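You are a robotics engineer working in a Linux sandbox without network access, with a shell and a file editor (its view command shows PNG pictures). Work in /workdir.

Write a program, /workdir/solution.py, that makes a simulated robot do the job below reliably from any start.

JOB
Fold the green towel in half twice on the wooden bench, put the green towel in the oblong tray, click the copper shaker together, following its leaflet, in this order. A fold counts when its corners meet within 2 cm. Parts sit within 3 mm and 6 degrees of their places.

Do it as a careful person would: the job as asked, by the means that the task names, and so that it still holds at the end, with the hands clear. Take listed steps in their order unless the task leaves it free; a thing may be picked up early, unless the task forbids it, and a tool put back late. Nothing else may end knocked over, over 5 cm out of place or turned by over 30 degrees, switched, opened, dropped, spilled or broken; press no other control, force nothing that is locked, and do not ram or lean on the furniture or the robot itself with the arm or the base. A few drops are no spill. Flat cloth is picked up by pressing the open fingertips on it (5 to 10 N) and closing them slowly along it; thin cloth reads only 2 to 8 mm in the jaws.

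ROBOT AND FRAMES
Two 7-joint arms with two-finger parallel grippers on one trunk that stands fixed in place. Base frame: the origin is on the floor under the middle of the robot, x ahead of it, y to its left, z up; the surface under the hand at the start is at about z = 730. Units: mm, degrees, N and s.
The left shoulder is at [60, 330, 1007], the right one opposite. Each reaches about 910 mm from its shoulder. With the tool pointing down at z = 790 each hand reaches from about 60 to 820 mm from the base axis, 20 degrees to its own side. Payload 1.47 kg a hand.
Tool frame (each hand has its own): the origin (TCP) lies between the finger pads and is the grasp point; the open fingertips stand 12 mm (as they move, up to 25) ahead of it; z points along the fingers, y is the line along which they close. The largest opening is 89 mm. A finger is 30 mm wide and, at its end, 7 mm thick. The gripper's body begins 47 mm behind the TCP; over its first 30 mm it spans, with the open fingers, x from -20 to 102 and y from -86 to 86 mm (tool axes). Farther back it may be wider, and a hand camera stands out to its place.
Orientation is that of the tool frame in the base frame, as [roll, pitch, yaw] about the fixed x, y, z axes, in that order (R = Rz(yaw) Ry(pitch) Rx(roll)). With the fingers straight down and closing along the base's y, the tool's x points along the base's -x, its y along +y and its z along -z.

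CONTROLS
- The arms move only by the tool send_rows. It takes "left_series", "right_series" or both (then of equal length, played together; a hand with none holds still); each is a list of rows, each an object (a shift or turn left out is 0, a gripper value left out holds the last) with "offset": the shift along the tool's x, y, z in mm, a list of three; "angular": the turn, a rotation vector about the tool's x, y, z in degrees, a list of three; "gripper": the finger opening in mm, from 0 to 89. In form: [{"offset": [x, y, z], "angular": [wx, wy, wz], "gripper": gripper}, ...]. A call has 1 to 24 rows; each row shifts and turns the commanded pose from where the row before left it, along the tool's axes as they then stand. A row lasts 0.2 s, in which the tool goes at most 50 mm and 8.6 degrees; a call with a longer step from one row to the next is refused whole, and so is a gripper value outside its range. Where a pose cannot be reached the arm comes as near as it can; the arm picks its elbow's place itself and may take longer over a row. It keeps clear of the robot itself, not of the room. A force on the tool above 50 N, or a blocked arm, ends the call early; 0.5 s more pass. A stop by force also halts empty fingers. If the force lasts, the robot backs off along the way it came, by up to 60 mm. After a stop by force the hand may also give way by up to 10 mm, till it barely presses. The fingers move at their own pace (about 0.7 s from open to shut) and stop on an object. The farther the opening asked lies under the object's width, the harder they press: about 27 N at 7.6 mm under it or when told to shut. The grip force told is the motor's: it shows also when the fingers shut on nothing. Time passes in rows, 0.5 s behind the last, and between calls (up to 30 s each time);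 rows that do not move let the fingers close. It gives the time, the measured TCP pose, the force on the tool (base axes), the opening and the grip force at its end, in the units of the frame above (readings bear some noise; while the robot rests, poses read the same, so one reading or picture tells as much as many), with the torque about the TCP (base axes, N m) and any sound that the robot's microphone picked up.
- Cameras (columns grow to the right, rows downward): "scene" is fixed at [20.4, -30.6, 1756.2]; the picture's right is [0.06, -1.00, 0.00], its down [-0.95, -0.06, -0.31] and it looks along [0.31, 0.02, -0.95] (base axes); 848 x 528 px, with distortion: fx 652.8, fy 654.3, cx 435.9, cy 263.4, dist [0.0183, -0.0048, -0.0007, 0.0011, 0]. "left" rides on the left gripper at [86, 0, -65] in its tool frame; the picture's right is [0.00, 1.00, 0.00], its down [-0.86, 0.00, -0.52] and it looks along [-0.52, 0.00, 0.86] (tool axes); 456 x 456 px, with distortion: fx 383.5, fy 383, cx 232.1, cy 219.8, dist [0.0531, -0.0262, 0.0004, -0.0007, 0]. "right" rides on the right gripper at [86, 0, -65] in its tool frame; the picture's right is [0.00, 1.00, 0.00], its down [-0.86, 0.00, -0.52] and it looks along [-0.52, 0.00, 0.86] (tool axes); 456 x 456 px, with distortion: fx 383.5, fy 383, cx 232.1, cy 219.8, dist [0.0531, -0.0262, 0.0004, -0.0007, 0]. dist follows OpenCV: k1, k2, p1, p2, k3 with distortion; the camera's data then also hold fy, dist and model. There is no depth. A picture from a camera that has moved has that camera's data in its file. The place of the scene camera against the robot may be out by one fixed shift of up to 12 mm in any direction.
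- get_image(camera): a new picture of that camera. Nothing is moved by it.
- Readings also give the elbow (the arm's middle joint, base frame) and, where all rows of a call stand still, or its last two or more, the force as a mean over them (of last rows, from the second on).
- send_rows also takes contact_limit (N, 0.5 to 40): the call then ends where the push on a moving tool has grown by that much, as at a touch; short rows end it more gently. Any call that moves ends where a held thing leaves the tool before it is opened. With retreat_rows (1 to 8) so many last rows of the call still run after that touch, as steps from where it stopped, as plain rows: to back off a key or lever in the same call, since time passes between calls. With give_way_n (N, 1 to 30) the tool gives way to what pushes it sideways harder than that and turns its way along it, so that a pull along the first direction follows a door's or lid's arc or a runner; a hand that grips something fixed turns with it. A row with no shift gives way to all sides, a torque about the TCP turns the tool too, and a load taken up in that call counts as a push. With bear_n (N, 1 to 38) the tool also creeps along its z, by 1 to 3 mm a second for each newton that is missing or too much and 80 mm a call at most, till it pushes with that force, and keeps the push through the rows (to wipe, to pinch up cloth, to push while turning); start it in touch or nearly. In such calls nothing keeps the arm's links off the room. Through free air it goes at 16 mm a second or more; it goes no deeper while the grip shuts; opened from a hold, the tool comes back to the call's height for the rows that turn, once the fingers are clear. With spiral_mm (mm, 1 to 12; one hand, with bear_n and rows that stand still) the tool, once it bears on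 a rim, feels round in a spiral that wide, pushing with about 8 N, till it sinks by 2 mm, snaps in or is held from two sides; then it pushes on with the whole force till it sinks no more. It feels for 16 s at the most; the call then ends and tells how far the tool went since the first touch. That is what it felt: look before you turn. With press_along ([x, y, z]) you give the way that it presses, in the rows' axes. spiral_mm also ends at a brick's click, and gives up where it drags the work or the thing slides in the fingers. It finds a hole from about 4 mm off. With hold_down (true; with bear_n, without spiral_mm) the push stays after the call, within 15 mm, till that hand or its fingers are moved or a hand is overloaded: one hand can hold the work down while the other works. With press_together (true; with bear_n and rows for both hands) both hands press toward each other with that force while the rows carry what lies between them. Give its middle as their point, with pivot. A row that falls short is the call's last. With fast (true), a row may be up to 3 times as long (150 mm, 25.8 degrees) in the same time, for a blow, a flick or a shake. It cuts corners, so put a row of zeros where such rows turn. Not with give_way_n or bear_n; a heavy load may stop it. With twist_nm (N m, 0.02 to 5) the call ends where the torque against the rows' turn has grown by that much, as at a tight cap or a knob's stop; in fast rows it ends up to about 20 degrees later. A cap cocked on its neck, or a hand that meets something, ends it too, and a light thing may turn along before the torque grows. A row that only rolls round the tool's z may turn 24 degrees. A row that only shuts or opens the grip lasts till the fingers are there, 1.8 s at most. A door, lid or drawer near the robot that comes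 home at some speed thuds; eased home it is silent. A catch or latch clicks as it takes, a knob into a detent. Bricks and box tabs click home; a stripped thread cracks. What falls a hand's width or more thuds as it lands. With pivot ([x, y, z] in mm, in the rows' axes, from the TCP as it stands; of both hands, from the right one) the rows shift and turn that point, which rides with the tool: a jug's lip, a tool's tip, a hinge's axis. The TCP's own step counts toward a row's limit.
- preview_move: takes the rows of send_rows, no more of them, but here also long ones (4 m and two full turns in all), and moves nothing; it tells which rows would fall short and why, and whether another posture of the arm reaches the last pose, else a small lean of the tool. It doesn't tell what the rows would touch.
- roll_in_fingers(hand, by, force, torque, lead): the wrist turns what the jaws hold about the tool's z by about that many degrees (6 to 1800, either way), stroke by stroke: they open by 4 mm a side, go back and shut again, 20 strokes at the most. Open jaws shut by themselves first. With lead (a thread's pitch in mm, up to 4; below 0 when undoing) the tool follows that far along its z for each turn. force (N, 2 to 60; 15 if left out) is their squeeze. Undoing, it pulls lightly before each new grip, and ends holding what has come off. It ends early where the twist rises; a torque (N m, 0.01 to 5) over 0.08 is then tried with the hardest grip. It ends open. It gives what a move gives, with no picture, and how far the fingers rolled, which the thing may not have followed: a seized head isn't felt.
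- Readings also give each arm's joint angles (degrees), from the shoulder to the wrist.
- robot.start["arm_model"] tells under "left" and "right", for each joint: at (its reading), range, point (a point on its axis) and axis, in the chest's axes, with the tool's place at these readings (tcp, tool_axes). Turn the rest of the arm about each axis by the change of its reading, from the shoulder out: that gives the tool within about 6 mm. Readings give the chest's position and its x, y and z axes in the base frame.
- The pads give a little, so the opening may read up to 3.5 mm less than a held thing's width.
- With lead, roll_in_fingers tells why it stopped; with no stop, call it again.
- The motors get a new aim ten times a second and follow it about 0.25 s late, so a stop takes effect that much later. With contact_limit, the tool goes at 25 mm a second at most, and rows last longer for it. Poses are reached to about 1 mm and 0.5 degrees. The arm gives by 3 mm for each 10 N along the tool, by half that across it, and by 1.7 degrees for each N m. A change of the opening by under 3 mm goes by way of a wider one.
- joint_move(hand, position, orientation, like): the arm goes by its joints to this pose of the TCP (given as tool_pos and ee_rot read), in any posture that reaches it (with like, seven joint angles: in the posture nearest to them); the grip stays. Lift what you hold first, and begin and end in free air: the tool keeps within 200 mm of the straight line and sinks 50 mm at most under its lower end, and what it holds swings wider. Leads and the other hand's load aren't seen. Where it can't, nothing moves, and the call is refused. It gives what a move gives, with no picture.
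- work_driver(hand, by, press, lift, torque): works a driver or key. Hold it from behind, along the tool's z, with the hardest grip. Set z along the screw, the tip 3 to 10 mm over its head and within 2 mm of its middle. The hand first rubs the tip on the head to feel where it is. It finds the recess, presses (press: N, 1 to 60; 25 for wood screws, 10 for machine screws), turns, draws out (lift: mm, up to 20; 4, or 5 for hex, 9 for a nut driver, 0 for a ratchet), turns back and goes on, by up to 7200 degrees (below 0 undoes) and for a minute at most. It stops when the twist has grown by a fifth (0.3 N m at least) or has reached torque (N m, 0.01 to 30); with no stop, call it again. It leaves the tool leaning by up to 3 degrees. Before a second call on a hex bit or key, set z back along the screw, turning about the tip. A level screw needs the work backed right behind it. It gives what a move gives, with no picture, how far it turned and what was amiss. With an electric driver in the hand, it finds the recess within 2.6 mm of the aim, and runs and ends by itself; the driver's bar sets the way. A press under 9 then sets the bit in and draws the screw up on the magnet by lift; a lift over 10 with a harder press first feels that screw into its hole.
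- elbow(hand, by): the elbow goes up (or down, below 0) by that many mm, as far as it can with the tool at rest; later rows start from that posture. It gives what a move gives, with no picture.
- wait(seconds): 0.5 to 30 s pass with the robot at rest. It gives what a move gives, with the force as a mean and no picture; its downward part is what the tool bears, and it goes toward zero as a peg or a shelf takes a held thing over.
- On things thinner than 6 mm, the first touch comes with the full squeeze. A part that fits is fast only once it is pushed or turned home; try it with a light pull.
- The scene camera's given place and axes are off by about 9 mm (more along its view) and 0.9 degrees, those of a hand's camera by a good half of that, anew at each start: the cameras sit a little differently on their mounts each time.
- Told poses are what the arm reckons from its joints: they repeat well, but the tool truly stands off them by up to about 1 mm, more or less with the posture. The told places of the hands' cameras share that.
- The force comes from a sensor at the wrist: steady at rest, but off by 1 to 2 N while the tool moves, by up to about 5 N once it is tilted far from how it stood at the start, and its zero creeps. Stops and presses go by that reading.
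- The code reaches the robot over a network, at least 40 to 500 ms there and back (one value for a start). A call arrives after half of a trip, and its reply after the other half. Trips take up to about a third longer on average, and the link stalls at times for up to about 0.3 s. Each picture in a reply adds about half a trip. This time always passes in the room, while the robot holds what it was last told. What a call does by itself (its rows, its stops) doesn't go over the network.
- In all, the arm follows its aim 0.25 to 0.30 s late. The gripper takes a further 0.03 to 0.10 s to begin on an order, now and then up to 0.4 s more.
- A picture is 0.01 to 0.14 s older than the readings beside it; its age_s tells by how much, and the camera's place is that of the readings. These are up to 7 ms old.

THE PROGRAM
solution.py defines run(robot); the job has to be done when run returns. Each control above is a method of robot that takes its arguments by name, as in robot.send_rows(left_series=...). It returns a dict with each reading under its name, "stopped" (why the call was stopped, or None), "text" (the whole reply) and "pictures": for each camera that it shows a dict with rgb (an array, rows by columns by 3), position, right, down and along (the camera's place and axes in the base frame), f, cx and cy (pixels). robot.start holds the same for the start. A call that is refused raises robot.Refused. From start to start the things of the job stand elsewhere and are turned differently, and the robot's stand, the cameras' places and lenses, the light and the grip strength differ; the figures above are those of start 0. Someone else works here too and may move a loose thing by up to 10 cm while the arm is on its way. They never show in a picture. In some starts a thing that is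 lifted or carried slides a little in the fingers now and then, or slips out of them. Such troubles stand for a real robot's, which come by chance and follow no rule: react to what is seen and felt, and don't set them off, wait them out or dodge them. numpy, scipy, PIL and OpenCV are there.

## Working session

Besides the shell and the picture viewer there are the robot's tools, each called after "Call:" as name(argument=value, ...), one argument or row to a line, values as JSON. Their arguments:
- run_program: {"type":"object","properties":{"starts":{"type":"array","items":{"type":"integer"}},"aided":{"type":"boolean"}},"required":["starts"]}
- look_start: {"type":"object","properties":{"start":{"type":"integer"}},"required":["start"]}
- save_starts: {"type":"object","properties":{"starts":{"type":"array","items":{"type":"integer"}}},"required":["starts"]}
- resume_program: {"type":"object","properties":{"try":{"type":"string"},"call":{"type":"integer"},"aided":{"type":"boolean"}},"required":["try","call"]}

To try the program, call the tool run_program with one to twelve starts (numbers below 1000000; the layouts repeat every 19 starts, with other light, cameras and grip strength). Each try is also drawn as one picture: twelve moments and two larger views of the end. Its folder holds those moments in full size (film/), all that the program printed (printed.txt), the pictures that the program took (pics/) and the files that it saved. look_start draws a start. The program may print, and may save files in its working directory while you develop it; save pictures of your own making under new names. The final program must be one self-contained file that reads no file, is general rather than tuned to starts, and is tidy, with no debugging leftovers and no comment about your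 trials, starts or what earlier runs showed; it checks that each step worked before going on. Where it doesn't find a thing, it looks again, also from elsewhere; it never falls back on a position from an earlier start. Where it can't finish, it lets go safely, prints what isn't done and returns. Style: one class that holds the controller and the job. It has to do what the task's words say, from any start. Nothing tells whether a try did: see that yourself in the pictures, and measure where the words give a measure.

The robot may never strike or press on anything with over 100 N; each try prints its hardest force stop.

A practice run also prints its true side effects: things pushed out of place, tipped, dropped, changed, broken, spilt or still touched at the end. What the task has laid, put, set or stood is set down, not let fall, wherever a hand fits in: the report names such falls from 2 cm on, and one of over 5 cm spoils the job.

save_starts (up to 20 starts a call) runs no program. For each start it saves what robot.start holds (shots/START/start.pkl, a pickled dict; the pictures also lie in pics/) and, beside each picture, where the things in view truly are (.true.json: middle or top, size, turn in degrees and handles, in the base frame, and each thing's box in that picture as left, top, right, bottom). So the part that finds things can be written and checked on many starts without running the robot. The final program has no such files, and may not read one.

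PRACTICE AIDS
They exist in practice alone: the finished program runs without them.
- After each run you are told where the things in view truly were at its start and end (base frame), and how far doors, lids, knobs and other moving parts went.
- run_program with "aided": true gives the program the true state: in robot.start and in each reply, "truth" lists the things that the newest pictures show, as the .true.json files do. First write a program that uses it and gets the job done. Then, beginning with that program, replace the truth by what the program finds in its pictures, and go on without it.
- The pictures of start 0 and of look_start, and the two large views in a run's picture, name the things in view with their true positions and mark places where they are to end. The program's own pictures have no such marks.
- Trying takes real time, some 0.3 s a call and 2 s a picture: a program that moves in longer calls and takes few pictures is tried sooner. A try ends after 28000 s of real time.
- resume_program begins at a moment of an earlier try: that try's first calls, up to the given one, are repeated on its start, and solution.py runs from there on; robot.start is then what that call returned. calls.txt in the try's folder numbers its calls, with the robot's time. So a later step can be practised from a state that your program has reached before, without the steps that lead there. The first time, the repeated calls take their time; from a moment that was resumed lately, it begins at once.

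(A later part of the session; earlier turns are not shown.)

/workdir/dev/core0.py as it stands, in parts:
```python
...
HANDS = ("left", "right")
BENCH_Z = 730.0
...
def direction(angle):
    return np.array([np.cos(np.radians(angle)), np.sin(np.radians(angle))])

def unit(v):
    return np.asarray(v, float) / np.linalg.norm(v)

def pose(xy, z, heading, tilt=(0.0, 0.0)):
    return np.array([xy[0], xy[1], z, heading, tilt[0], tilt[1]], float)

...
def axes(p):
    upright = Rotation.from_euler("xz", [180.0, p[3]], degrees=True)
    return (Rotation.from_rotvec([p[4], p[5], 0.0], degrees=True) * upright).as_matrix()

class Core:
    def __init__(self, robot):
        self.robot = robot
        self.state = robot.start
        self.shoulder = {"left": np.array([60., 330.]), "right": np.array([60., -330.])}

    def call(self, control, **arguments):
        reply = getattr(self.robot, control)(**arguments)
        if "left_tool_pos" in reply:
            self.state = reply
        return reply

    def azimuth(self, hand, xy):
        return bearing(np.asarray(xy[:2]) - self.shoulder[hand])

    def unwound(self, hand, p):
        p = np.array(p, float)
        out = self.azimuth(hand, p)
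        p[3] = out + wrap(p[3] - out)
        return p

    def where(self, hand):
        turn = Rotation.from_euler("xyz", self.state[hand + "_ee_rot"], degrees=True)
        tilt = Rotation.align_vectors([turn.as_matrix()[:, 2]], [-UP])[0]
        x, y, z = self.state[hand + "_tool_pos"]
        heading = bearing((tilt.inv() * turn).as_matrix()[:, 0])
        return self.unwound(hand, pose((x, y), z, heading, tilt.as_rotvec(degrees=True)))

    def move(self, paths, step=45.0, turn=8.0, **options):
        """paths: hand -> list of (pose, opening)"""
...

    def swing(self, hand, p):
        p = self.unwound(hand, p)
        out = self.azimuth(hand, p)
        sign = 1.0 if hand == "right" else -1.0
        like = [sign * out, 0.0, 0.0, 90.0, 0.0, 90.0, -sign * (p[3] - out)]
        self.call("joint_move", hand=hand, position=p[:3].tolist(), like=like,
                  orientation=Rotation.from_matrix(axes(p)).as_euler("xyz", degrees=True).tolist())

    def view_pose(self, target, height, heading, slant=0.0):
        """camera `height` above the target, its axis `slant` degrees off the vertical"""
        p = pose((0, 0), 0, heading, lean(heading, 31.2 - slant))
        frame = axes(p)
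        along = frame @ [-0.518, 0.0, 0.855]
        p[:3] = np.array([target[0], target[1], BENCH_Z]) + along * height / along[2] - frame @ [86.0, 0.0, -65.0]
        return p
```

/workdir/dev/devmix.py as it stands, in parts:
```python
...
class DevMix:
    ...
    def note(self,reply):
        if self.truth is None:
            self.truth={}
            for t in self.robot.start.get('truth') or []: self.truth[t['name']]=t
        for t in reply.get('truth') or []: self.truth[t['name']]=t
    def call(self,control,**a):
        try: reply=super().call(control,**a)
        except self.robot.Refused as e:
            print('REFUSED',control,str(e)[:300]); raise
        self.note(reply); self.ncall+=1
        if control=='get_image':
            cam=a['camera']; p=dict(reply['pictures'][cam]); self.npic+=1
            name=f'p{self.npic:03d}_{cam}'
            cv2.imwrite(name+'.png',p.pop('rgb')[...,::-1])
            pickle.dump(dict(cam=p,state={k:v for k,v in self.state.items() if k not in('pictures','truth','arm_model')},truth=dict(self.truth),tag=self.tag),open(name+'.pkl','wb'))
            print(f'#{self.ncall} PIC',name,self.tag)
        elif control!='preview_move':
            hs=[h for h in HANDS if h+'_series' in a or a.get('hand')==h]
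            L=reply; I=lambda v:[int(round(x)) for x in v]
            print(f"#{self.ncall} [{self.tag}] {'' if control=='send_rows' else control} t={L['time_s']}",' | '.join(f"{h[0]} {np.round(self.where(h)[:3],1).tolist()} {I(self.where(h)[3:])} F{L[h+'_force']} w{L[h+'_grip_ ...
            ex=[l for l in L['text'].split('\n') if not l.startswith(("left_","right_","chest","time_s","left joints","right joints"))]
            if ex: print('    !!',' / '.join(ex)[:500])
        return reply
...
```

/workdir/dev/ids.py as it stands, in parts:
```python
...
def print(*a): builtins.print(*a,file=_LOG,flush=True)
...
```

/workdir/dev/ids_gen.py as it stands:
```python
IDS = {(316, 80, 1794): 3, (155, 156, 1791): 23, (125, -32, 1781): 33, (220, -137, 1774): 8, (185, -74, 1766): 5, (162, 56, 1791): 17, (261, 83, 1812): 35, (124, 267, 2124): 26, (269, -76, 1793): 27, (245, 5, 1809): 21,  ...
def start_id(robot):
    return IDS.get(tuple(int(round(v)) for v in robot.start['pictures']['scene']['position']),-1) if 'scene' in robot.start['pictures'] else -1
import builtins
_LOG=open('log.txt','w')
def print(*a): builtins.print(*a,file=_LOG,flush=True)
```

View /workdir/my/a.png

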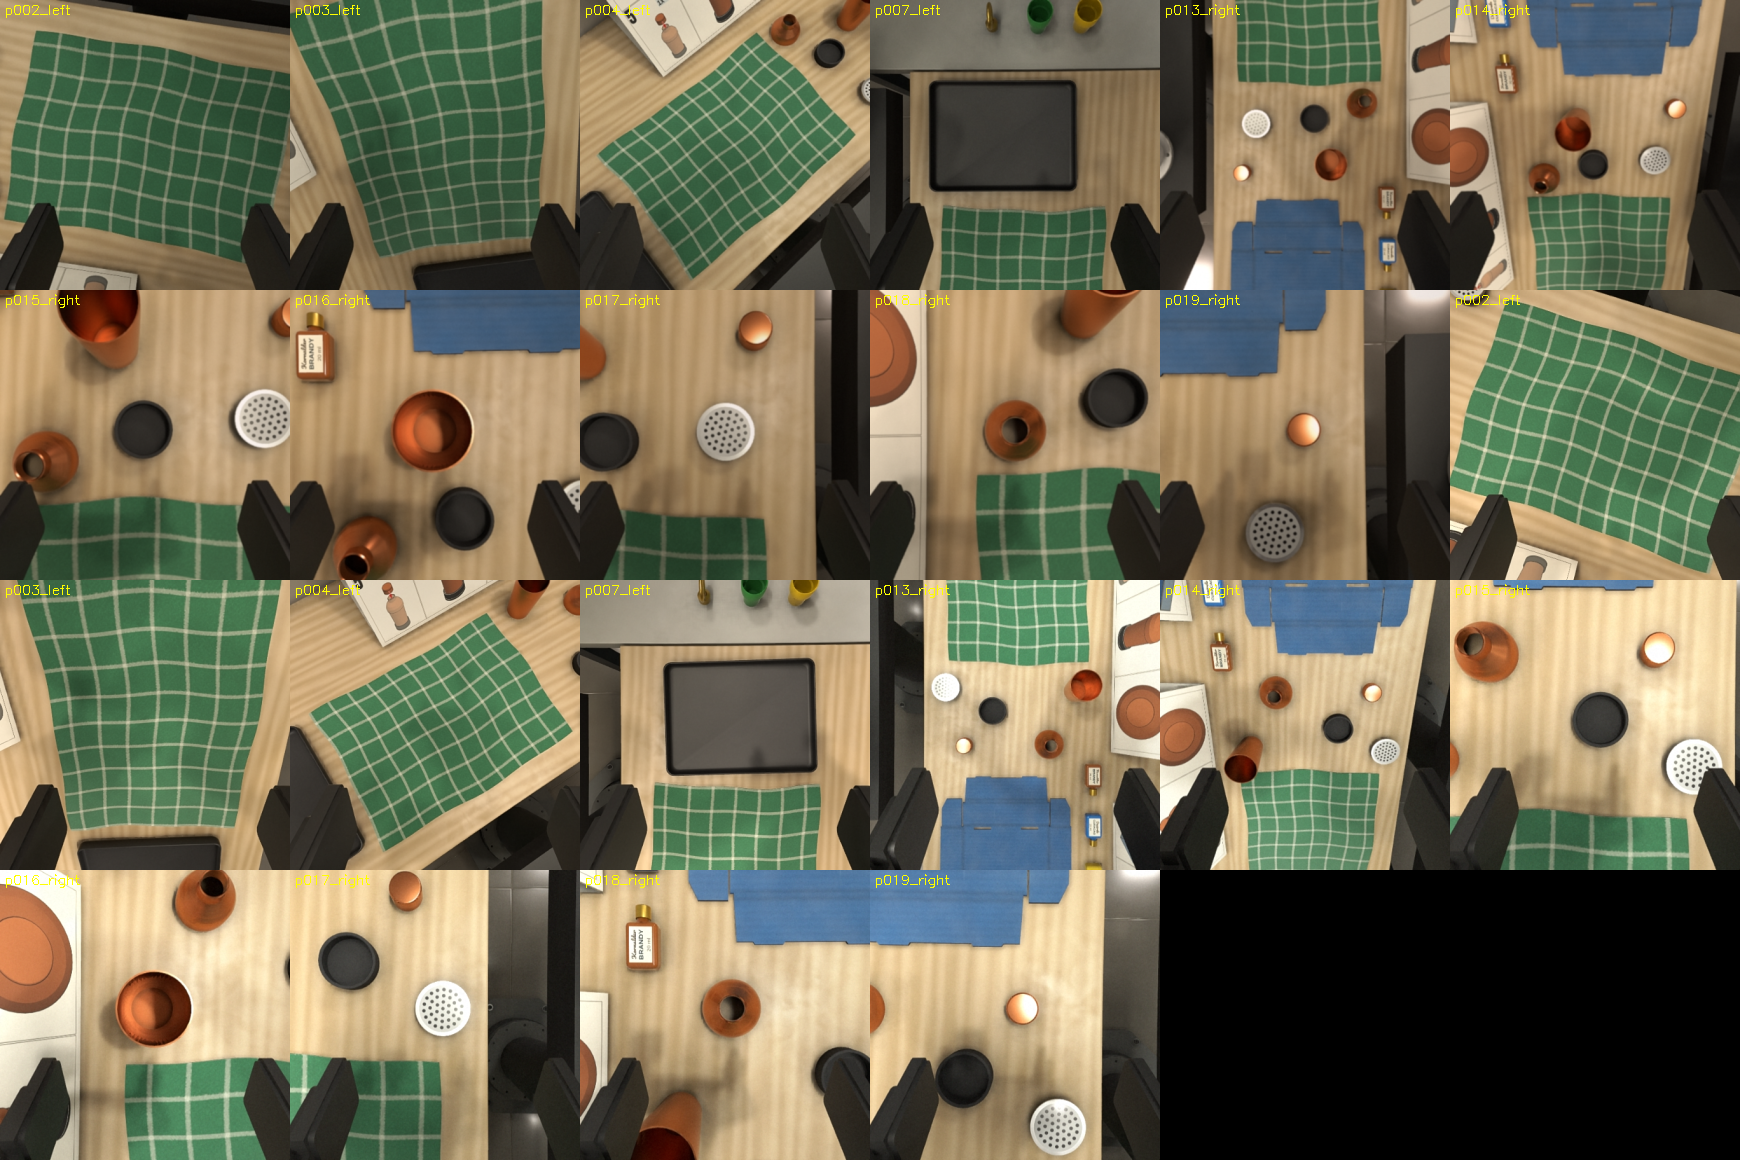

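```bash
cd /workdir/dev; cat > vis0.py <<'EOF'
CLOTH_Z = BENCH_Z + 1.5

class View:
    """One picture with the camera model that maps it to the base frame."""

    def __init__(self, picture, mount=None):
        self.picture = picture
        self.rgb = np.ascontiguousarray(picture["rgb"])
        self.matrix = np.array([[picture["f"], 0, picture["cx"]],
                                [0, picture.get("fy", picture["f"]), picture["cy"]], [0, 0, 1.0]])
        self.dist = np.array(picture.get("dist", np.zeros(5)), float)
        self.remount(np.zeros(6) if mount is None else mount)

    def remount(self, mount):
        told = Rotation.from_matrix(np.array([self.picture[k] for k in ("right", "down", "along")], float).T)
        self.position = np.array(self.picture["position"], float) + told.apply(mount[:3])
        self.frame = (told * Rotation.from_rotvec(mount[3:], degrees=True)).as_matrix()
        return self

    def project(self, points):
        local = (np.asarray(points, float) - self.position) @ self.frame
        depth = np.maximum(local[..., 2], 1.0)
        x, y = np.clip(local[..., 0] / depth, -1.3, 1.3), np.clip(local[..., 1] / depth, -1.3, 1.3)
        k1, k2, p1, p2, k3 = self.dist
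        r2 = x * x + y * y
        gain = 1 + r2 * (k1 + r2 * (k2 + r2 * k3))
        u = x * gain + 2 * p1 * x * y + p2 * (r2 + 2 * x * x)
        v = y * gain + 2 * p2 * x * y + p1 * (r2 + 2 * y * y)
        return np.stack([u, v], -1) * np.diag(self.matrix)[:2] + self.matrix[:2, 2]

    def on_plane(self, pixels, z):
        flat = cv2.undistortPoints(np.asarray(pixels, float).reshape(-1, 1, 2), self.matrix, self.dist)[:, 0]
        rays = np.c_[flat, np.ones(len(flat))] @ self.frame.T
        return self.position[:2] + rays[:, :2] * ((z - self.position[2]) / rays[:, 2])[:, None]

    def sample(self, points, image=None):
        pixels = self.project(points).astype(np.float32)
        return cv2.remap(self.rgb if image is None else image, pixels, None, cv2.INTER_LINEAR)

    def plan(self, origin, size, z, scale=1.0, image=None):
        """Plan view of the plane at z: column = x, row = y, `scale` mm a pixel."""
        x, y = np.meshgrid(origin[0] + np.arange(0, size[0], scale), origin[1] + np.arange(0, size[1], scale))
        return self.sample(np.dstack([x, y, np.full(x.shape, z)]), image)

def disc(radius):
    return cv2.getStructuringElement(cv2.MORPH_ELLIPSE, (2 * radius + 1, 2 * radius + 1))

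def chroma(rgb, blur=1.0):
    """Log colour ratios: redness (R over G) and yellowness (G over B), and log brightness."""
    log = np.log(cv2.GaussianBlur(rgb.astype(np.float32), (0, 0), blur) + 6.0)
    return log[..., 0] - log[..., 1], log[..., 1] - log[..., 2], log.mean(-1)

def largest_blob(mask):
    outlines = cv2.findContours(mask.astype(np.uint8), cv2.RETR_EXTERNAL, cv2.CHAIN_APPROX_NONE)[0]
    blob = np.zeros(mask.shape, np.uint8)
    if outlines:
        cv2.drawContours(blob, [max(outlines, key=cv2.contourArea)], -1, 1, -1)
    return blob

def towel_mask(plan, scale=1.0):
    red, yellow, light = chroma(plan, 0.8)
    green = cv2.morphologyEx(((red < -0.2) & (yellow > 0.08)).astype(np.uint8), cv2.MORPH_OPEN, disc(1))
    reach = max(2, round(7 / scale))
    body = largest_blob(cv2.morphologyEx(green, cv2.MORPH_CLOSE, disc(reach)))
    if not body.any():
        return body
    near = cv2.dilate(body, disc(reach))
    around = (cv2.dilate(near, disc(2 * reach)) > near) & (yellow > 0.15)
    if not around.any():
        return body
    wood, cloth = np.median(red[around]), np.median(red[(green & body) > 0])
    dyed = (red < (wood + cloth) / 2 + 0.05) & (yellow > 0.05)
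    stripe = (red < wood - 0.13) & (yellow > 0.05) & (light > np.median(light[body > 0]))
    mask = cv2.morphologyEx(((dyed | stripe) & (near > 0)).astype(np.uint8) | body, cv2.MORPH_CLOSE, disc(2))
    return largest_blob(cv2.morphologyEx(mask, cv2.MORPH_OPEN, disc(2)))

def fit_mount(views, middle):
    origin, size, half, search = np.asarray(middle) - 300.0, (600, 600), 16, 20
    mount = np.zeros(6)
    for search in (20, 6):
        plans = [v.remount(mount).plan(origin, size, CLOTH_Z) for v in views]
        insides = [cv2.erode(towel_mask(p), disc(half + 3)) for p in plans]
        greys = [cv2.GaussianBlur(p[..., 0].astype(np.float32), (0, 0), 1.0) for p in plans]
        marks = cv2.goodFeaturesToTrack(greys[0], 80, 0.1, 25, mask=insides[0], blockSize=15)
        pairs = []
        for view, grey, inside in list(zip(views, greys, insides))[1:]:
            found = []
            for u, v in marks[:, 0].astype(int):
                wide = half + search
                if not inside[v, u] or min(u, v) < wide or max(u, v) >= size[0] - wide:
                    continue
                score = cv2.matchTemplate(grey[v - wide:v + wide + 1, u - wide:u + wide + 1],
                                          greys[0][v - half:v + half + 1, u - half:u + half + 1], cv2.TM_CCOEFF_NORMED)
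                _, best, _, (i, j) = cv2.minMaxLoc(score)
                if best > 0.8 and 0 < min(i, j) and max(i, j) < 2 * search:
                    found.append([u, v, u + i - search + peak(score[j, i - 1:i + 2]), v + j - search + peak(score[j - 1:j + 2, i])])
            if len(found) >= 6:
                a, b = (np.c_[origin + f, np.full(len(f), CLOTH_Z)] for f in np.hsplit(np.array(found), 2))
                pairs.append((view, views[0].project(a), view.project(b)))
        def misfit(m):
            views[0].remount(m)
            gaps = [(views[0].on_plane(a, CLOTH_Z) - view.remount(m).on_plane(b, CLOTH_Z)).ravel() for view, a, b in pairs]
            return np.concatenate(gaps + [m / [5, 5, 5, 0.5, 0.5, 0.5]])
        fit = least_squares(misfit, mount, loss="soft_l1")
        mount = fit.x
    for view in views:
        view.remount(mount)
    return mount, float(np.sqrt(np.mean(fit.fun ** 2))), [len(p[1]) for p in pairs]

def peak(three):
    a, b, c = three
    return float(0.5 * (a - c) / min(a - 2 * b + c, -1e-9))

def outline_of(mask, origin, scale=1.0):
    outlines = cv2.findContours(mask, cv2.RETR_EXTERNAL, cv2.CHAIN_APPROX_NONE)[0]
    return max(outlines, key=cv2.contourArea)[:, 0] * scale + origin
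EOF
cat > off.py <<'EOF'
import glob,pickle,cv2,numpy as np,sys
def load(d):
    out=[]
    for f in sorted(glob.glob(d+'/p[0-9]*.pkl')):
        r=pickle.load(open(f,'rb')); r['cam']['rgb']=cv2.imread(f[:-3]+'png')[...,::-1].copy(); r['name']=f.split('/')[-1][:-4]; r['hand']=r['name'].split('_')[1]; out.append(r)
    return out
EOF
cat > t1.py <<'EOF'
exec(open('core0.py').read()); exec(open('vis0.py').read())
from off import *
import time
np.set_printoptions(precision=2,suppress=True,linewidth=200)
ims=[]
for d in sorted(glob.glob('../runs/006_*')):
    P=load(d)
    for h in HANDS:
        c=[r for r in P if r['hand']==h and r['tag']=='cal']; c=[c[2]]+c[:2]+c[3:]
        T=c[0]['truth']['green towel']; V=[View(r['cam']) for r in c]
        t=time.time(); m,rms,n=fit_mount(V,T['centre'][:2]); 
        o=np.array(T['centre'][:2])-300
        pl=V[0].plan(o,(600,600),CLOTH_Z); M=towel_mask(pl); O=outline_of(M,o)
        C=np.array(T['own_corners'])[:,:2]; mid=C.mean(0)
        E=np.array([O[np.argmax(O@np.sign(k-mid))]-k for k in C])
        print(d[-8:],h,m,round(rms,2),n,round(time.time()-t,1),E.ravel())
        im=pl[...,::-1].copy(); cv2.polylines(im,[(O-o).astype(np.int32)],True,(0,0,255),1); ims.append(im[50:550,100:500])
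cv2.imwrite('../my/a.png',np.vstack([np.hstack(ims[:4]),np.hstack(ims[4:])]))
EOF
python3 t1.py
```

```text
6_start0 left [ -1.8   -4.39 -11.14   0.39  -0.21  -0.1 ] 0.25 [59, 60, 60, 60] 0.7 [-1. -2.  0. -4.  1. -1.  1.  0.]
6_start0 right [ 3.73  0.16 -0.71 -0.06 -0.47  0.09] 0.44 [60, 60, 58, 58] 0.6 [ 1. -1.  2. -2.  2. -1.  3.  0.]
_start10 left [-0.74  2.1  -2.41  0.15 -0.17 -0.46] 0.17 [61, 56, 59, 61] 0.6 [-1. -3. -1. -1. -1.  0. -1. -1.]
_start10 right [ 3.16  1.06 -2.49  0.17  0.2  -0.37] 0.25 [60, 58, 58, 60] 0.6 [-2. -3.  2. -2.  3.  3.  0.  2.]
_start11 left [-6.59 -1.83 -2.78  0.32 -0.3  -0.08] 0.35 [62, 58, 56, 61] 0.7 [-3. -1.  0. -2.  0.  0.  0.  0.]
_start11 right [-4.73  0.6  -8.97 -0.46  0.17 -0.54] 0.3 [59, 58, 56, 58] 0.6 [-5. -1. -1. -6.  2.  0.  1.  3.]
_start12 left [-1.56  6.36 -3.43 -0.42 -0.26  0.2 ] 0.26 [28, 46, 58, 58] 0.7 [ 0. -4.  1. -4.  2. -2.  5. -5.]
_start12 right [-0.26  3.76  0.77 -0.01  0.67 -0.2 ] 0.23 [51, 58, 57, 56] 0.6 [-1. -1.  1. -2.  2.  1.  5. -1.]
```

View /workdir/my/a.png

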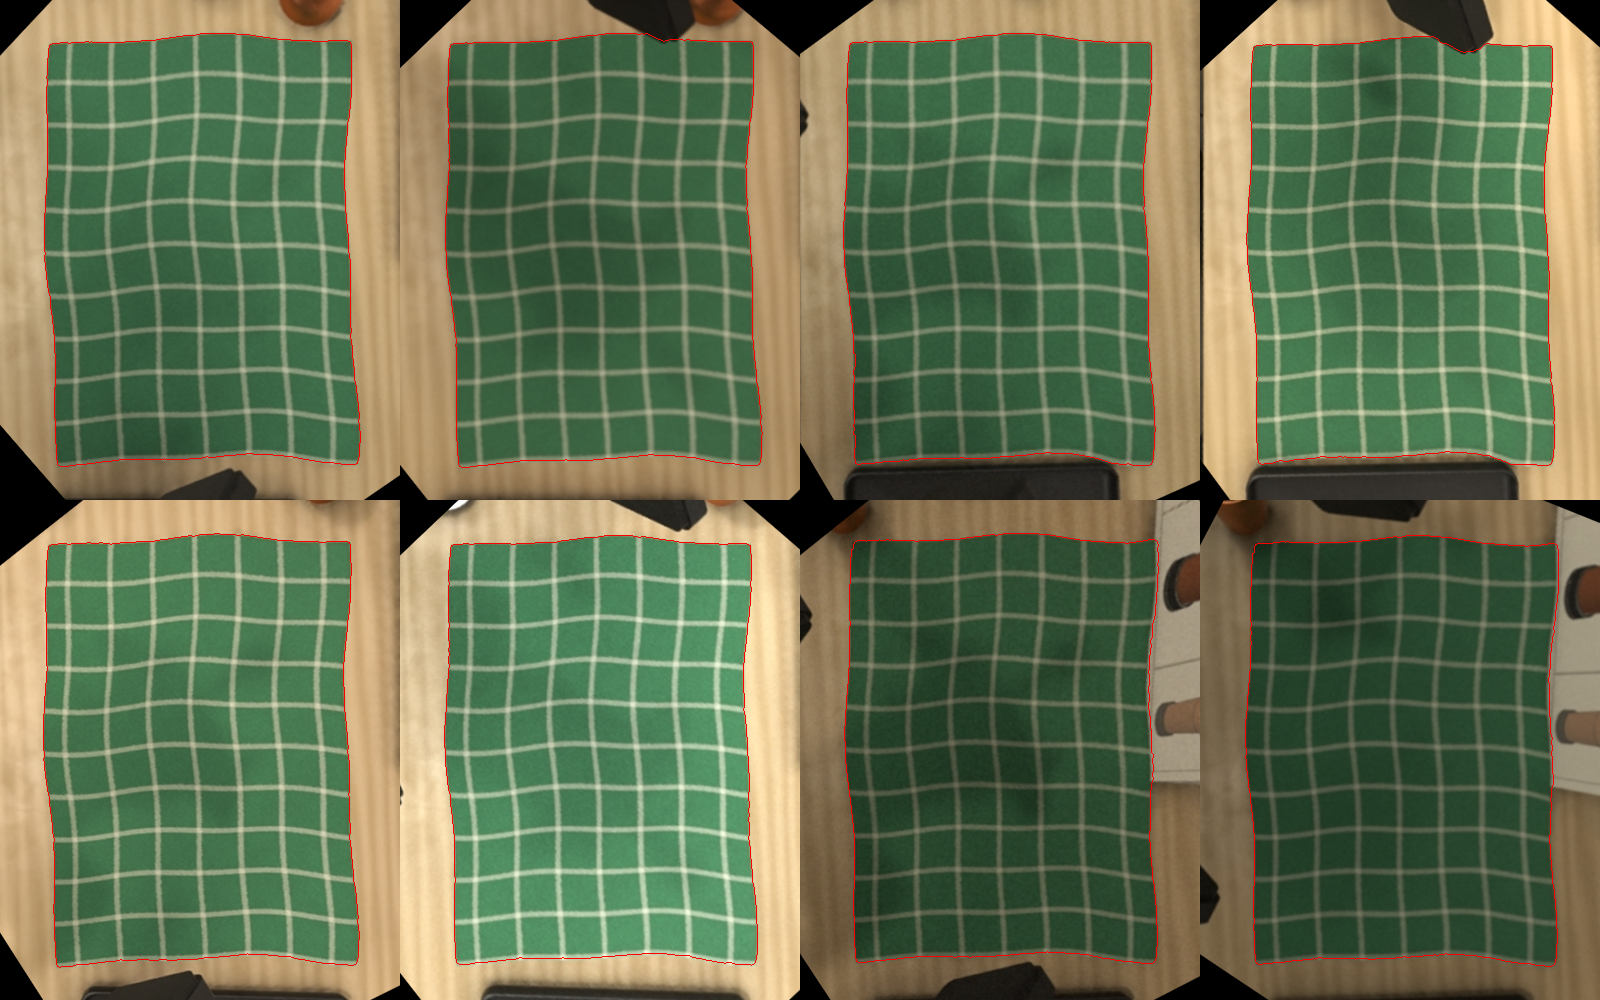

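```bash
cd /workdir/dev; grep -h '^\[arc\]' ../runs/005_start{1,14}/log.txt | grep -o 'w[0-9.]* g[0-9.]*' | tr '\n' ' '
python3 - <<'EOF'
s=open('core0.py').read()
a=s.index('    def swing'); b=s.index('    def view_pose')
s=s[:a]+'''    def posture(self, hand, p):
        """Joint angles that reach the pose with the elbow up, and by how much they miss it."""
        model = self.arm_model[hand]
        p = self.unwound(hand, p)
        out, wanted = self.azimuth(hand, p), axes(p)
        sign = np.sign(model["axis"][0][2])

        def miss(angles):
            tcp, frame = np.array(model["tcp"], float), np.array(model["tool_axes"], float).T
            for k in reversed(range(7)):
                turn = Rotation.from_rotvec(unit(model["axis"][k]) * (angles[k] - model["at"][k]), degrees=True).as_matrix()
                tcp, frame = model["point"][k] + turn @ (tcp - model["point"][k]), turn @ frame
            return np.r_[self.chest + tcp - p[:3], 200 * (frame - wanted).ravel(), 0.05 * angles[2]]

        low, high = np.array(model["range"]).T
        guess = np.clip([sign * out, 0.0, 0.0, 100.0, 0.0, 70.0, -sign * (p[3] - out)], low + 1, high - 1)
        fit = least_squares(miss, guess, bounds=(low, high), max_nfev=30)
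        return fit.x, float(np.linalg.norm(fit.fun[:-1]))

    def swing(self, hand, p):
        self.call("joint_move", hand=hand, position=p[:3].tolist(), like=self.posture(hand, p)[0].tolist(),
                  orientation=Rotation.from_matrix(axes(p)).as_euler("xyz", degrees=True).tolist())

    def look(self, camera):
        return View(self.call("get_image", camera=camera)["pictures"][camera], self.mount.get(camera))

'''+s[b:]
s=s.replace("        self.state = robot.start\n","""        self.state = robot.start
        self.arm_model = robot.start["arm_model"]
        self.chest = np.array(robot.start["chest position"], float)
        self.mount = {}
""")
open('core0.py','w').write(s)
EOF
cat > t2.py <<'EOF'
exec(open('core0.py').read())
import pickle,time
class R: start=pickle.load(open('../shots/0/start.pkl','rb'))
c=Core(R); np.set_printoptions(precision=1,suppress=True)
for h in HANDS:
    w=c.where(h); print(w, np.round(axes(w).T-np.array(c.arm_model[h]['tool_axes']),3).tolist())
    for p in (pose((300,0),1050,0),pose((700,100),755,90),c.view_pose((500,0),380,100)):
        t=time.time(); print(h,c.posture(h,p),time.time()-t)
EOF
python3 t2.py
cat > e5.py <<'EOF'
class X(DevMix,Core):
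    def calib(s,h,T):
        out=s.azimuth(h,T); s.tag='cal'; V=[]
        for dh,H,sl in ((0,480,-10),(-110,360,20),(110,360,20)):
            s.swing(h,s.view_pose(T,H,out+dh,sl)); V.append(s.look(h))
        s.mount[h],rms,n=fit_mount(V,T); print('mount',h,s.mount[h].round(2),rms,n)
def edge_along(view,p,n):
    """edge of cloth along outward normal n through p"""
    o=p-100; M=towel_mask(view.plan(o,(200,200),CLOTH_Z)); t=np.array([-n[1],n[0]])
    ys,xs=np.nonzero(M); P=np.c_[xs,ys]+o-p
    a,b=P@n,P@t
    return p+n*np.median([a[abs(b-k)<1.5].max() for k in range(-15,16,3)])
def run(robot):
    s=X(robot); s.note({}); k=start_id(robot)
    T=np.array(s.truth['green towel']['centre'][:2])
    park={'left':pose((300,470),1050,0),'right':pose((300,-470),1050,0)}
    s.tag='park'
    s.move({h:[(pose(s.where(h),1060,s.where(h)[3]),89)] for h in HANDS})
    s.swing('right',park['right']); s.calib('left',T); s.swing('left',park['left']); s.calib('right',T); s.swing('right',park['right'])
    C=np.array(s.truth['green towel']['own_corners'])[:,:2]; c=C.mean(0)
    cor=lambda sx,sy: C[np.argmax((C-c)@[sx,sy])]
    Ds=[26,29,32,35,38,41,44,47,50,54,58,62]
    OFF,F,fix={2:(4,7,1),4:(8,7,1),5:(4,10,1),11:(4,5,1),16:(4,7,0),9:(8,9,0)}[k]
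    rng=np.random.default_rng(k); rng.shuffle(Ds); first=True
    for sx in (1,-1):
        n=np.array([sx,0.])
        for a in (30,105,180):
            L,R=cor(sx,1),cor(sx,-1); u=unit(L-R)
            e={'right':R+u*a,'left':R+u*(a+211)}; D={h:Ds.pop() for h in HANDS}; hd={'left':90,'right':-90}
            s.tag='above'
            P={h:pose(e[h]-n*15-direction(hd[h])*(-10),830,hd[h]) for h in HANDS}
            if first:
                for h in HANDS: s.swing(h,P[h]+[-60,0,150,0,0,0])
                first=False
            s.move({h:[(P[h],80)] for h in HANDS})
            for h in HANDS: e[h]=edge_along(s.look(h),e[h],n)
            G={h:D[h]+OFF for h in HANDS}
            P={h:pose(e[h]+n*(OFF-G[h]/2),761,hd[h]) for h in HANDS}
            s.move({h:[(P[h]+[0,0,30,0,0,0],G[h]),(P[h]+[0,0,10,0,0,0],G[h]),(P[h],G[h])] for h in HANDS})
            s.tag='bear'; s.move({h:[(s.where(h),G[h])]*8 for h in HANDS},bear_n=F)
            W={h:s.where(h) for h in HANDS}
            s.tag='pinch'; s.move({h:[(W[h]-np.r_[n,0,0,0,0]*G[h]*f/2*(fix or .05),G[h]*(1-f)) for f in list(np.linspace(0,1,9)[1:])+[1,1]] for h in HANDS},bear_n=F)
            w0={h:(s.state[h+'_grip_width'],s.state[h+'_grasp_force']) for h in HANDS}
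            W={h:s.where(h) for h in HANDS}
            s.tag='lift'; s.move({h:[(W[h]+np.r_[-n*30,70,0,0,0],0)] for h in HANDS},step=15)
            for h in HANDS: print('RES',k,'off',OFF,'F',F,'fix',fix,'D',D[h],h,sx,a,w0[h],s.state[h+'_grip_width'],s.state[h+'_grasp_force'])
            s.tag='back'; s.move({h:[(W[h]+np.r_[0,0,4,0,0,0],0),(W[h]+np.r_[n*G[h]/2,4,0,0,0],G[h]),(W[h]+np.r_[n*G[h]*.8,8,0,0,0],G[h]),(W[h]+np.r_[n*G[h]/2,60,0,0,0],G[h])] for h in HANDS},step=12)
    s.swing('left',park['left']); s.move({'right':[(s.where('right')+[0,0,150,0,0,0],89)]}); s.swing('right',s.view_pose(T,480,20,-10)); s.look('right')
EOF
cat core0.py vis0.py ids_gen.py devmix.py e5.py > ../solution.py
```

```text
w2.9 g8.0 w2.9 g9.7 w2.9 g7.9 w2.9 g9.6 w2.4 g27.8 w2.4 g27.7 w2.8 g13.7 w2.8 g13.7 w2.8 g13.4 w2.8 g13.5 w3.1 g11.0 w3.1 g10.9 [ 509.7   98.8  996.8 -179.9   -0.    -0. ] [[0.0, -0.001, 0.001], [-0.001, -0.0, 0.0], [-0.001, 0.0, 0.0]]
left (array([ 54. , -13.8,   0. , 117.8,   0. ,  76. ,  54. ]), 0.00016546293838791846) 0.010008096694946289
left (array([ 19.8,  57.1,   0. ,  65.8,  -0. ,  57.2, 109.8]), 0.00016546293828900745) 0.009889364242553711
left (array([ 51.5,  58.6, -17.4,  22.8,  -6.1, 122.8, 136.6]), 9.010185459490256) 0.023240089416503906
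[ 489.4 -398.9 1009.9 -180.1    0.2    0.1] [[0.0, -0.001, -0.0], [-0.001, -0.0, 0.0], [0.0, 0.0, 0.0]]
right (array([ 54. , -13.8,  -0. , 117.8,  -0. ,  76.1,  54. ]), 0.0027067918063114313) 0.007270097732543945
right (array([ 33.9,  80.9,   0.1,  22.9,  -0.1,  71.6, -56.1]), 35.132472081733006) 0.022339582443237305
right (array([ 21.6,   5.3,  -0. , 109. ,  34.6,  63.4, -93.6]), 0.0027067918070170895) 0.0076177120208740234
```

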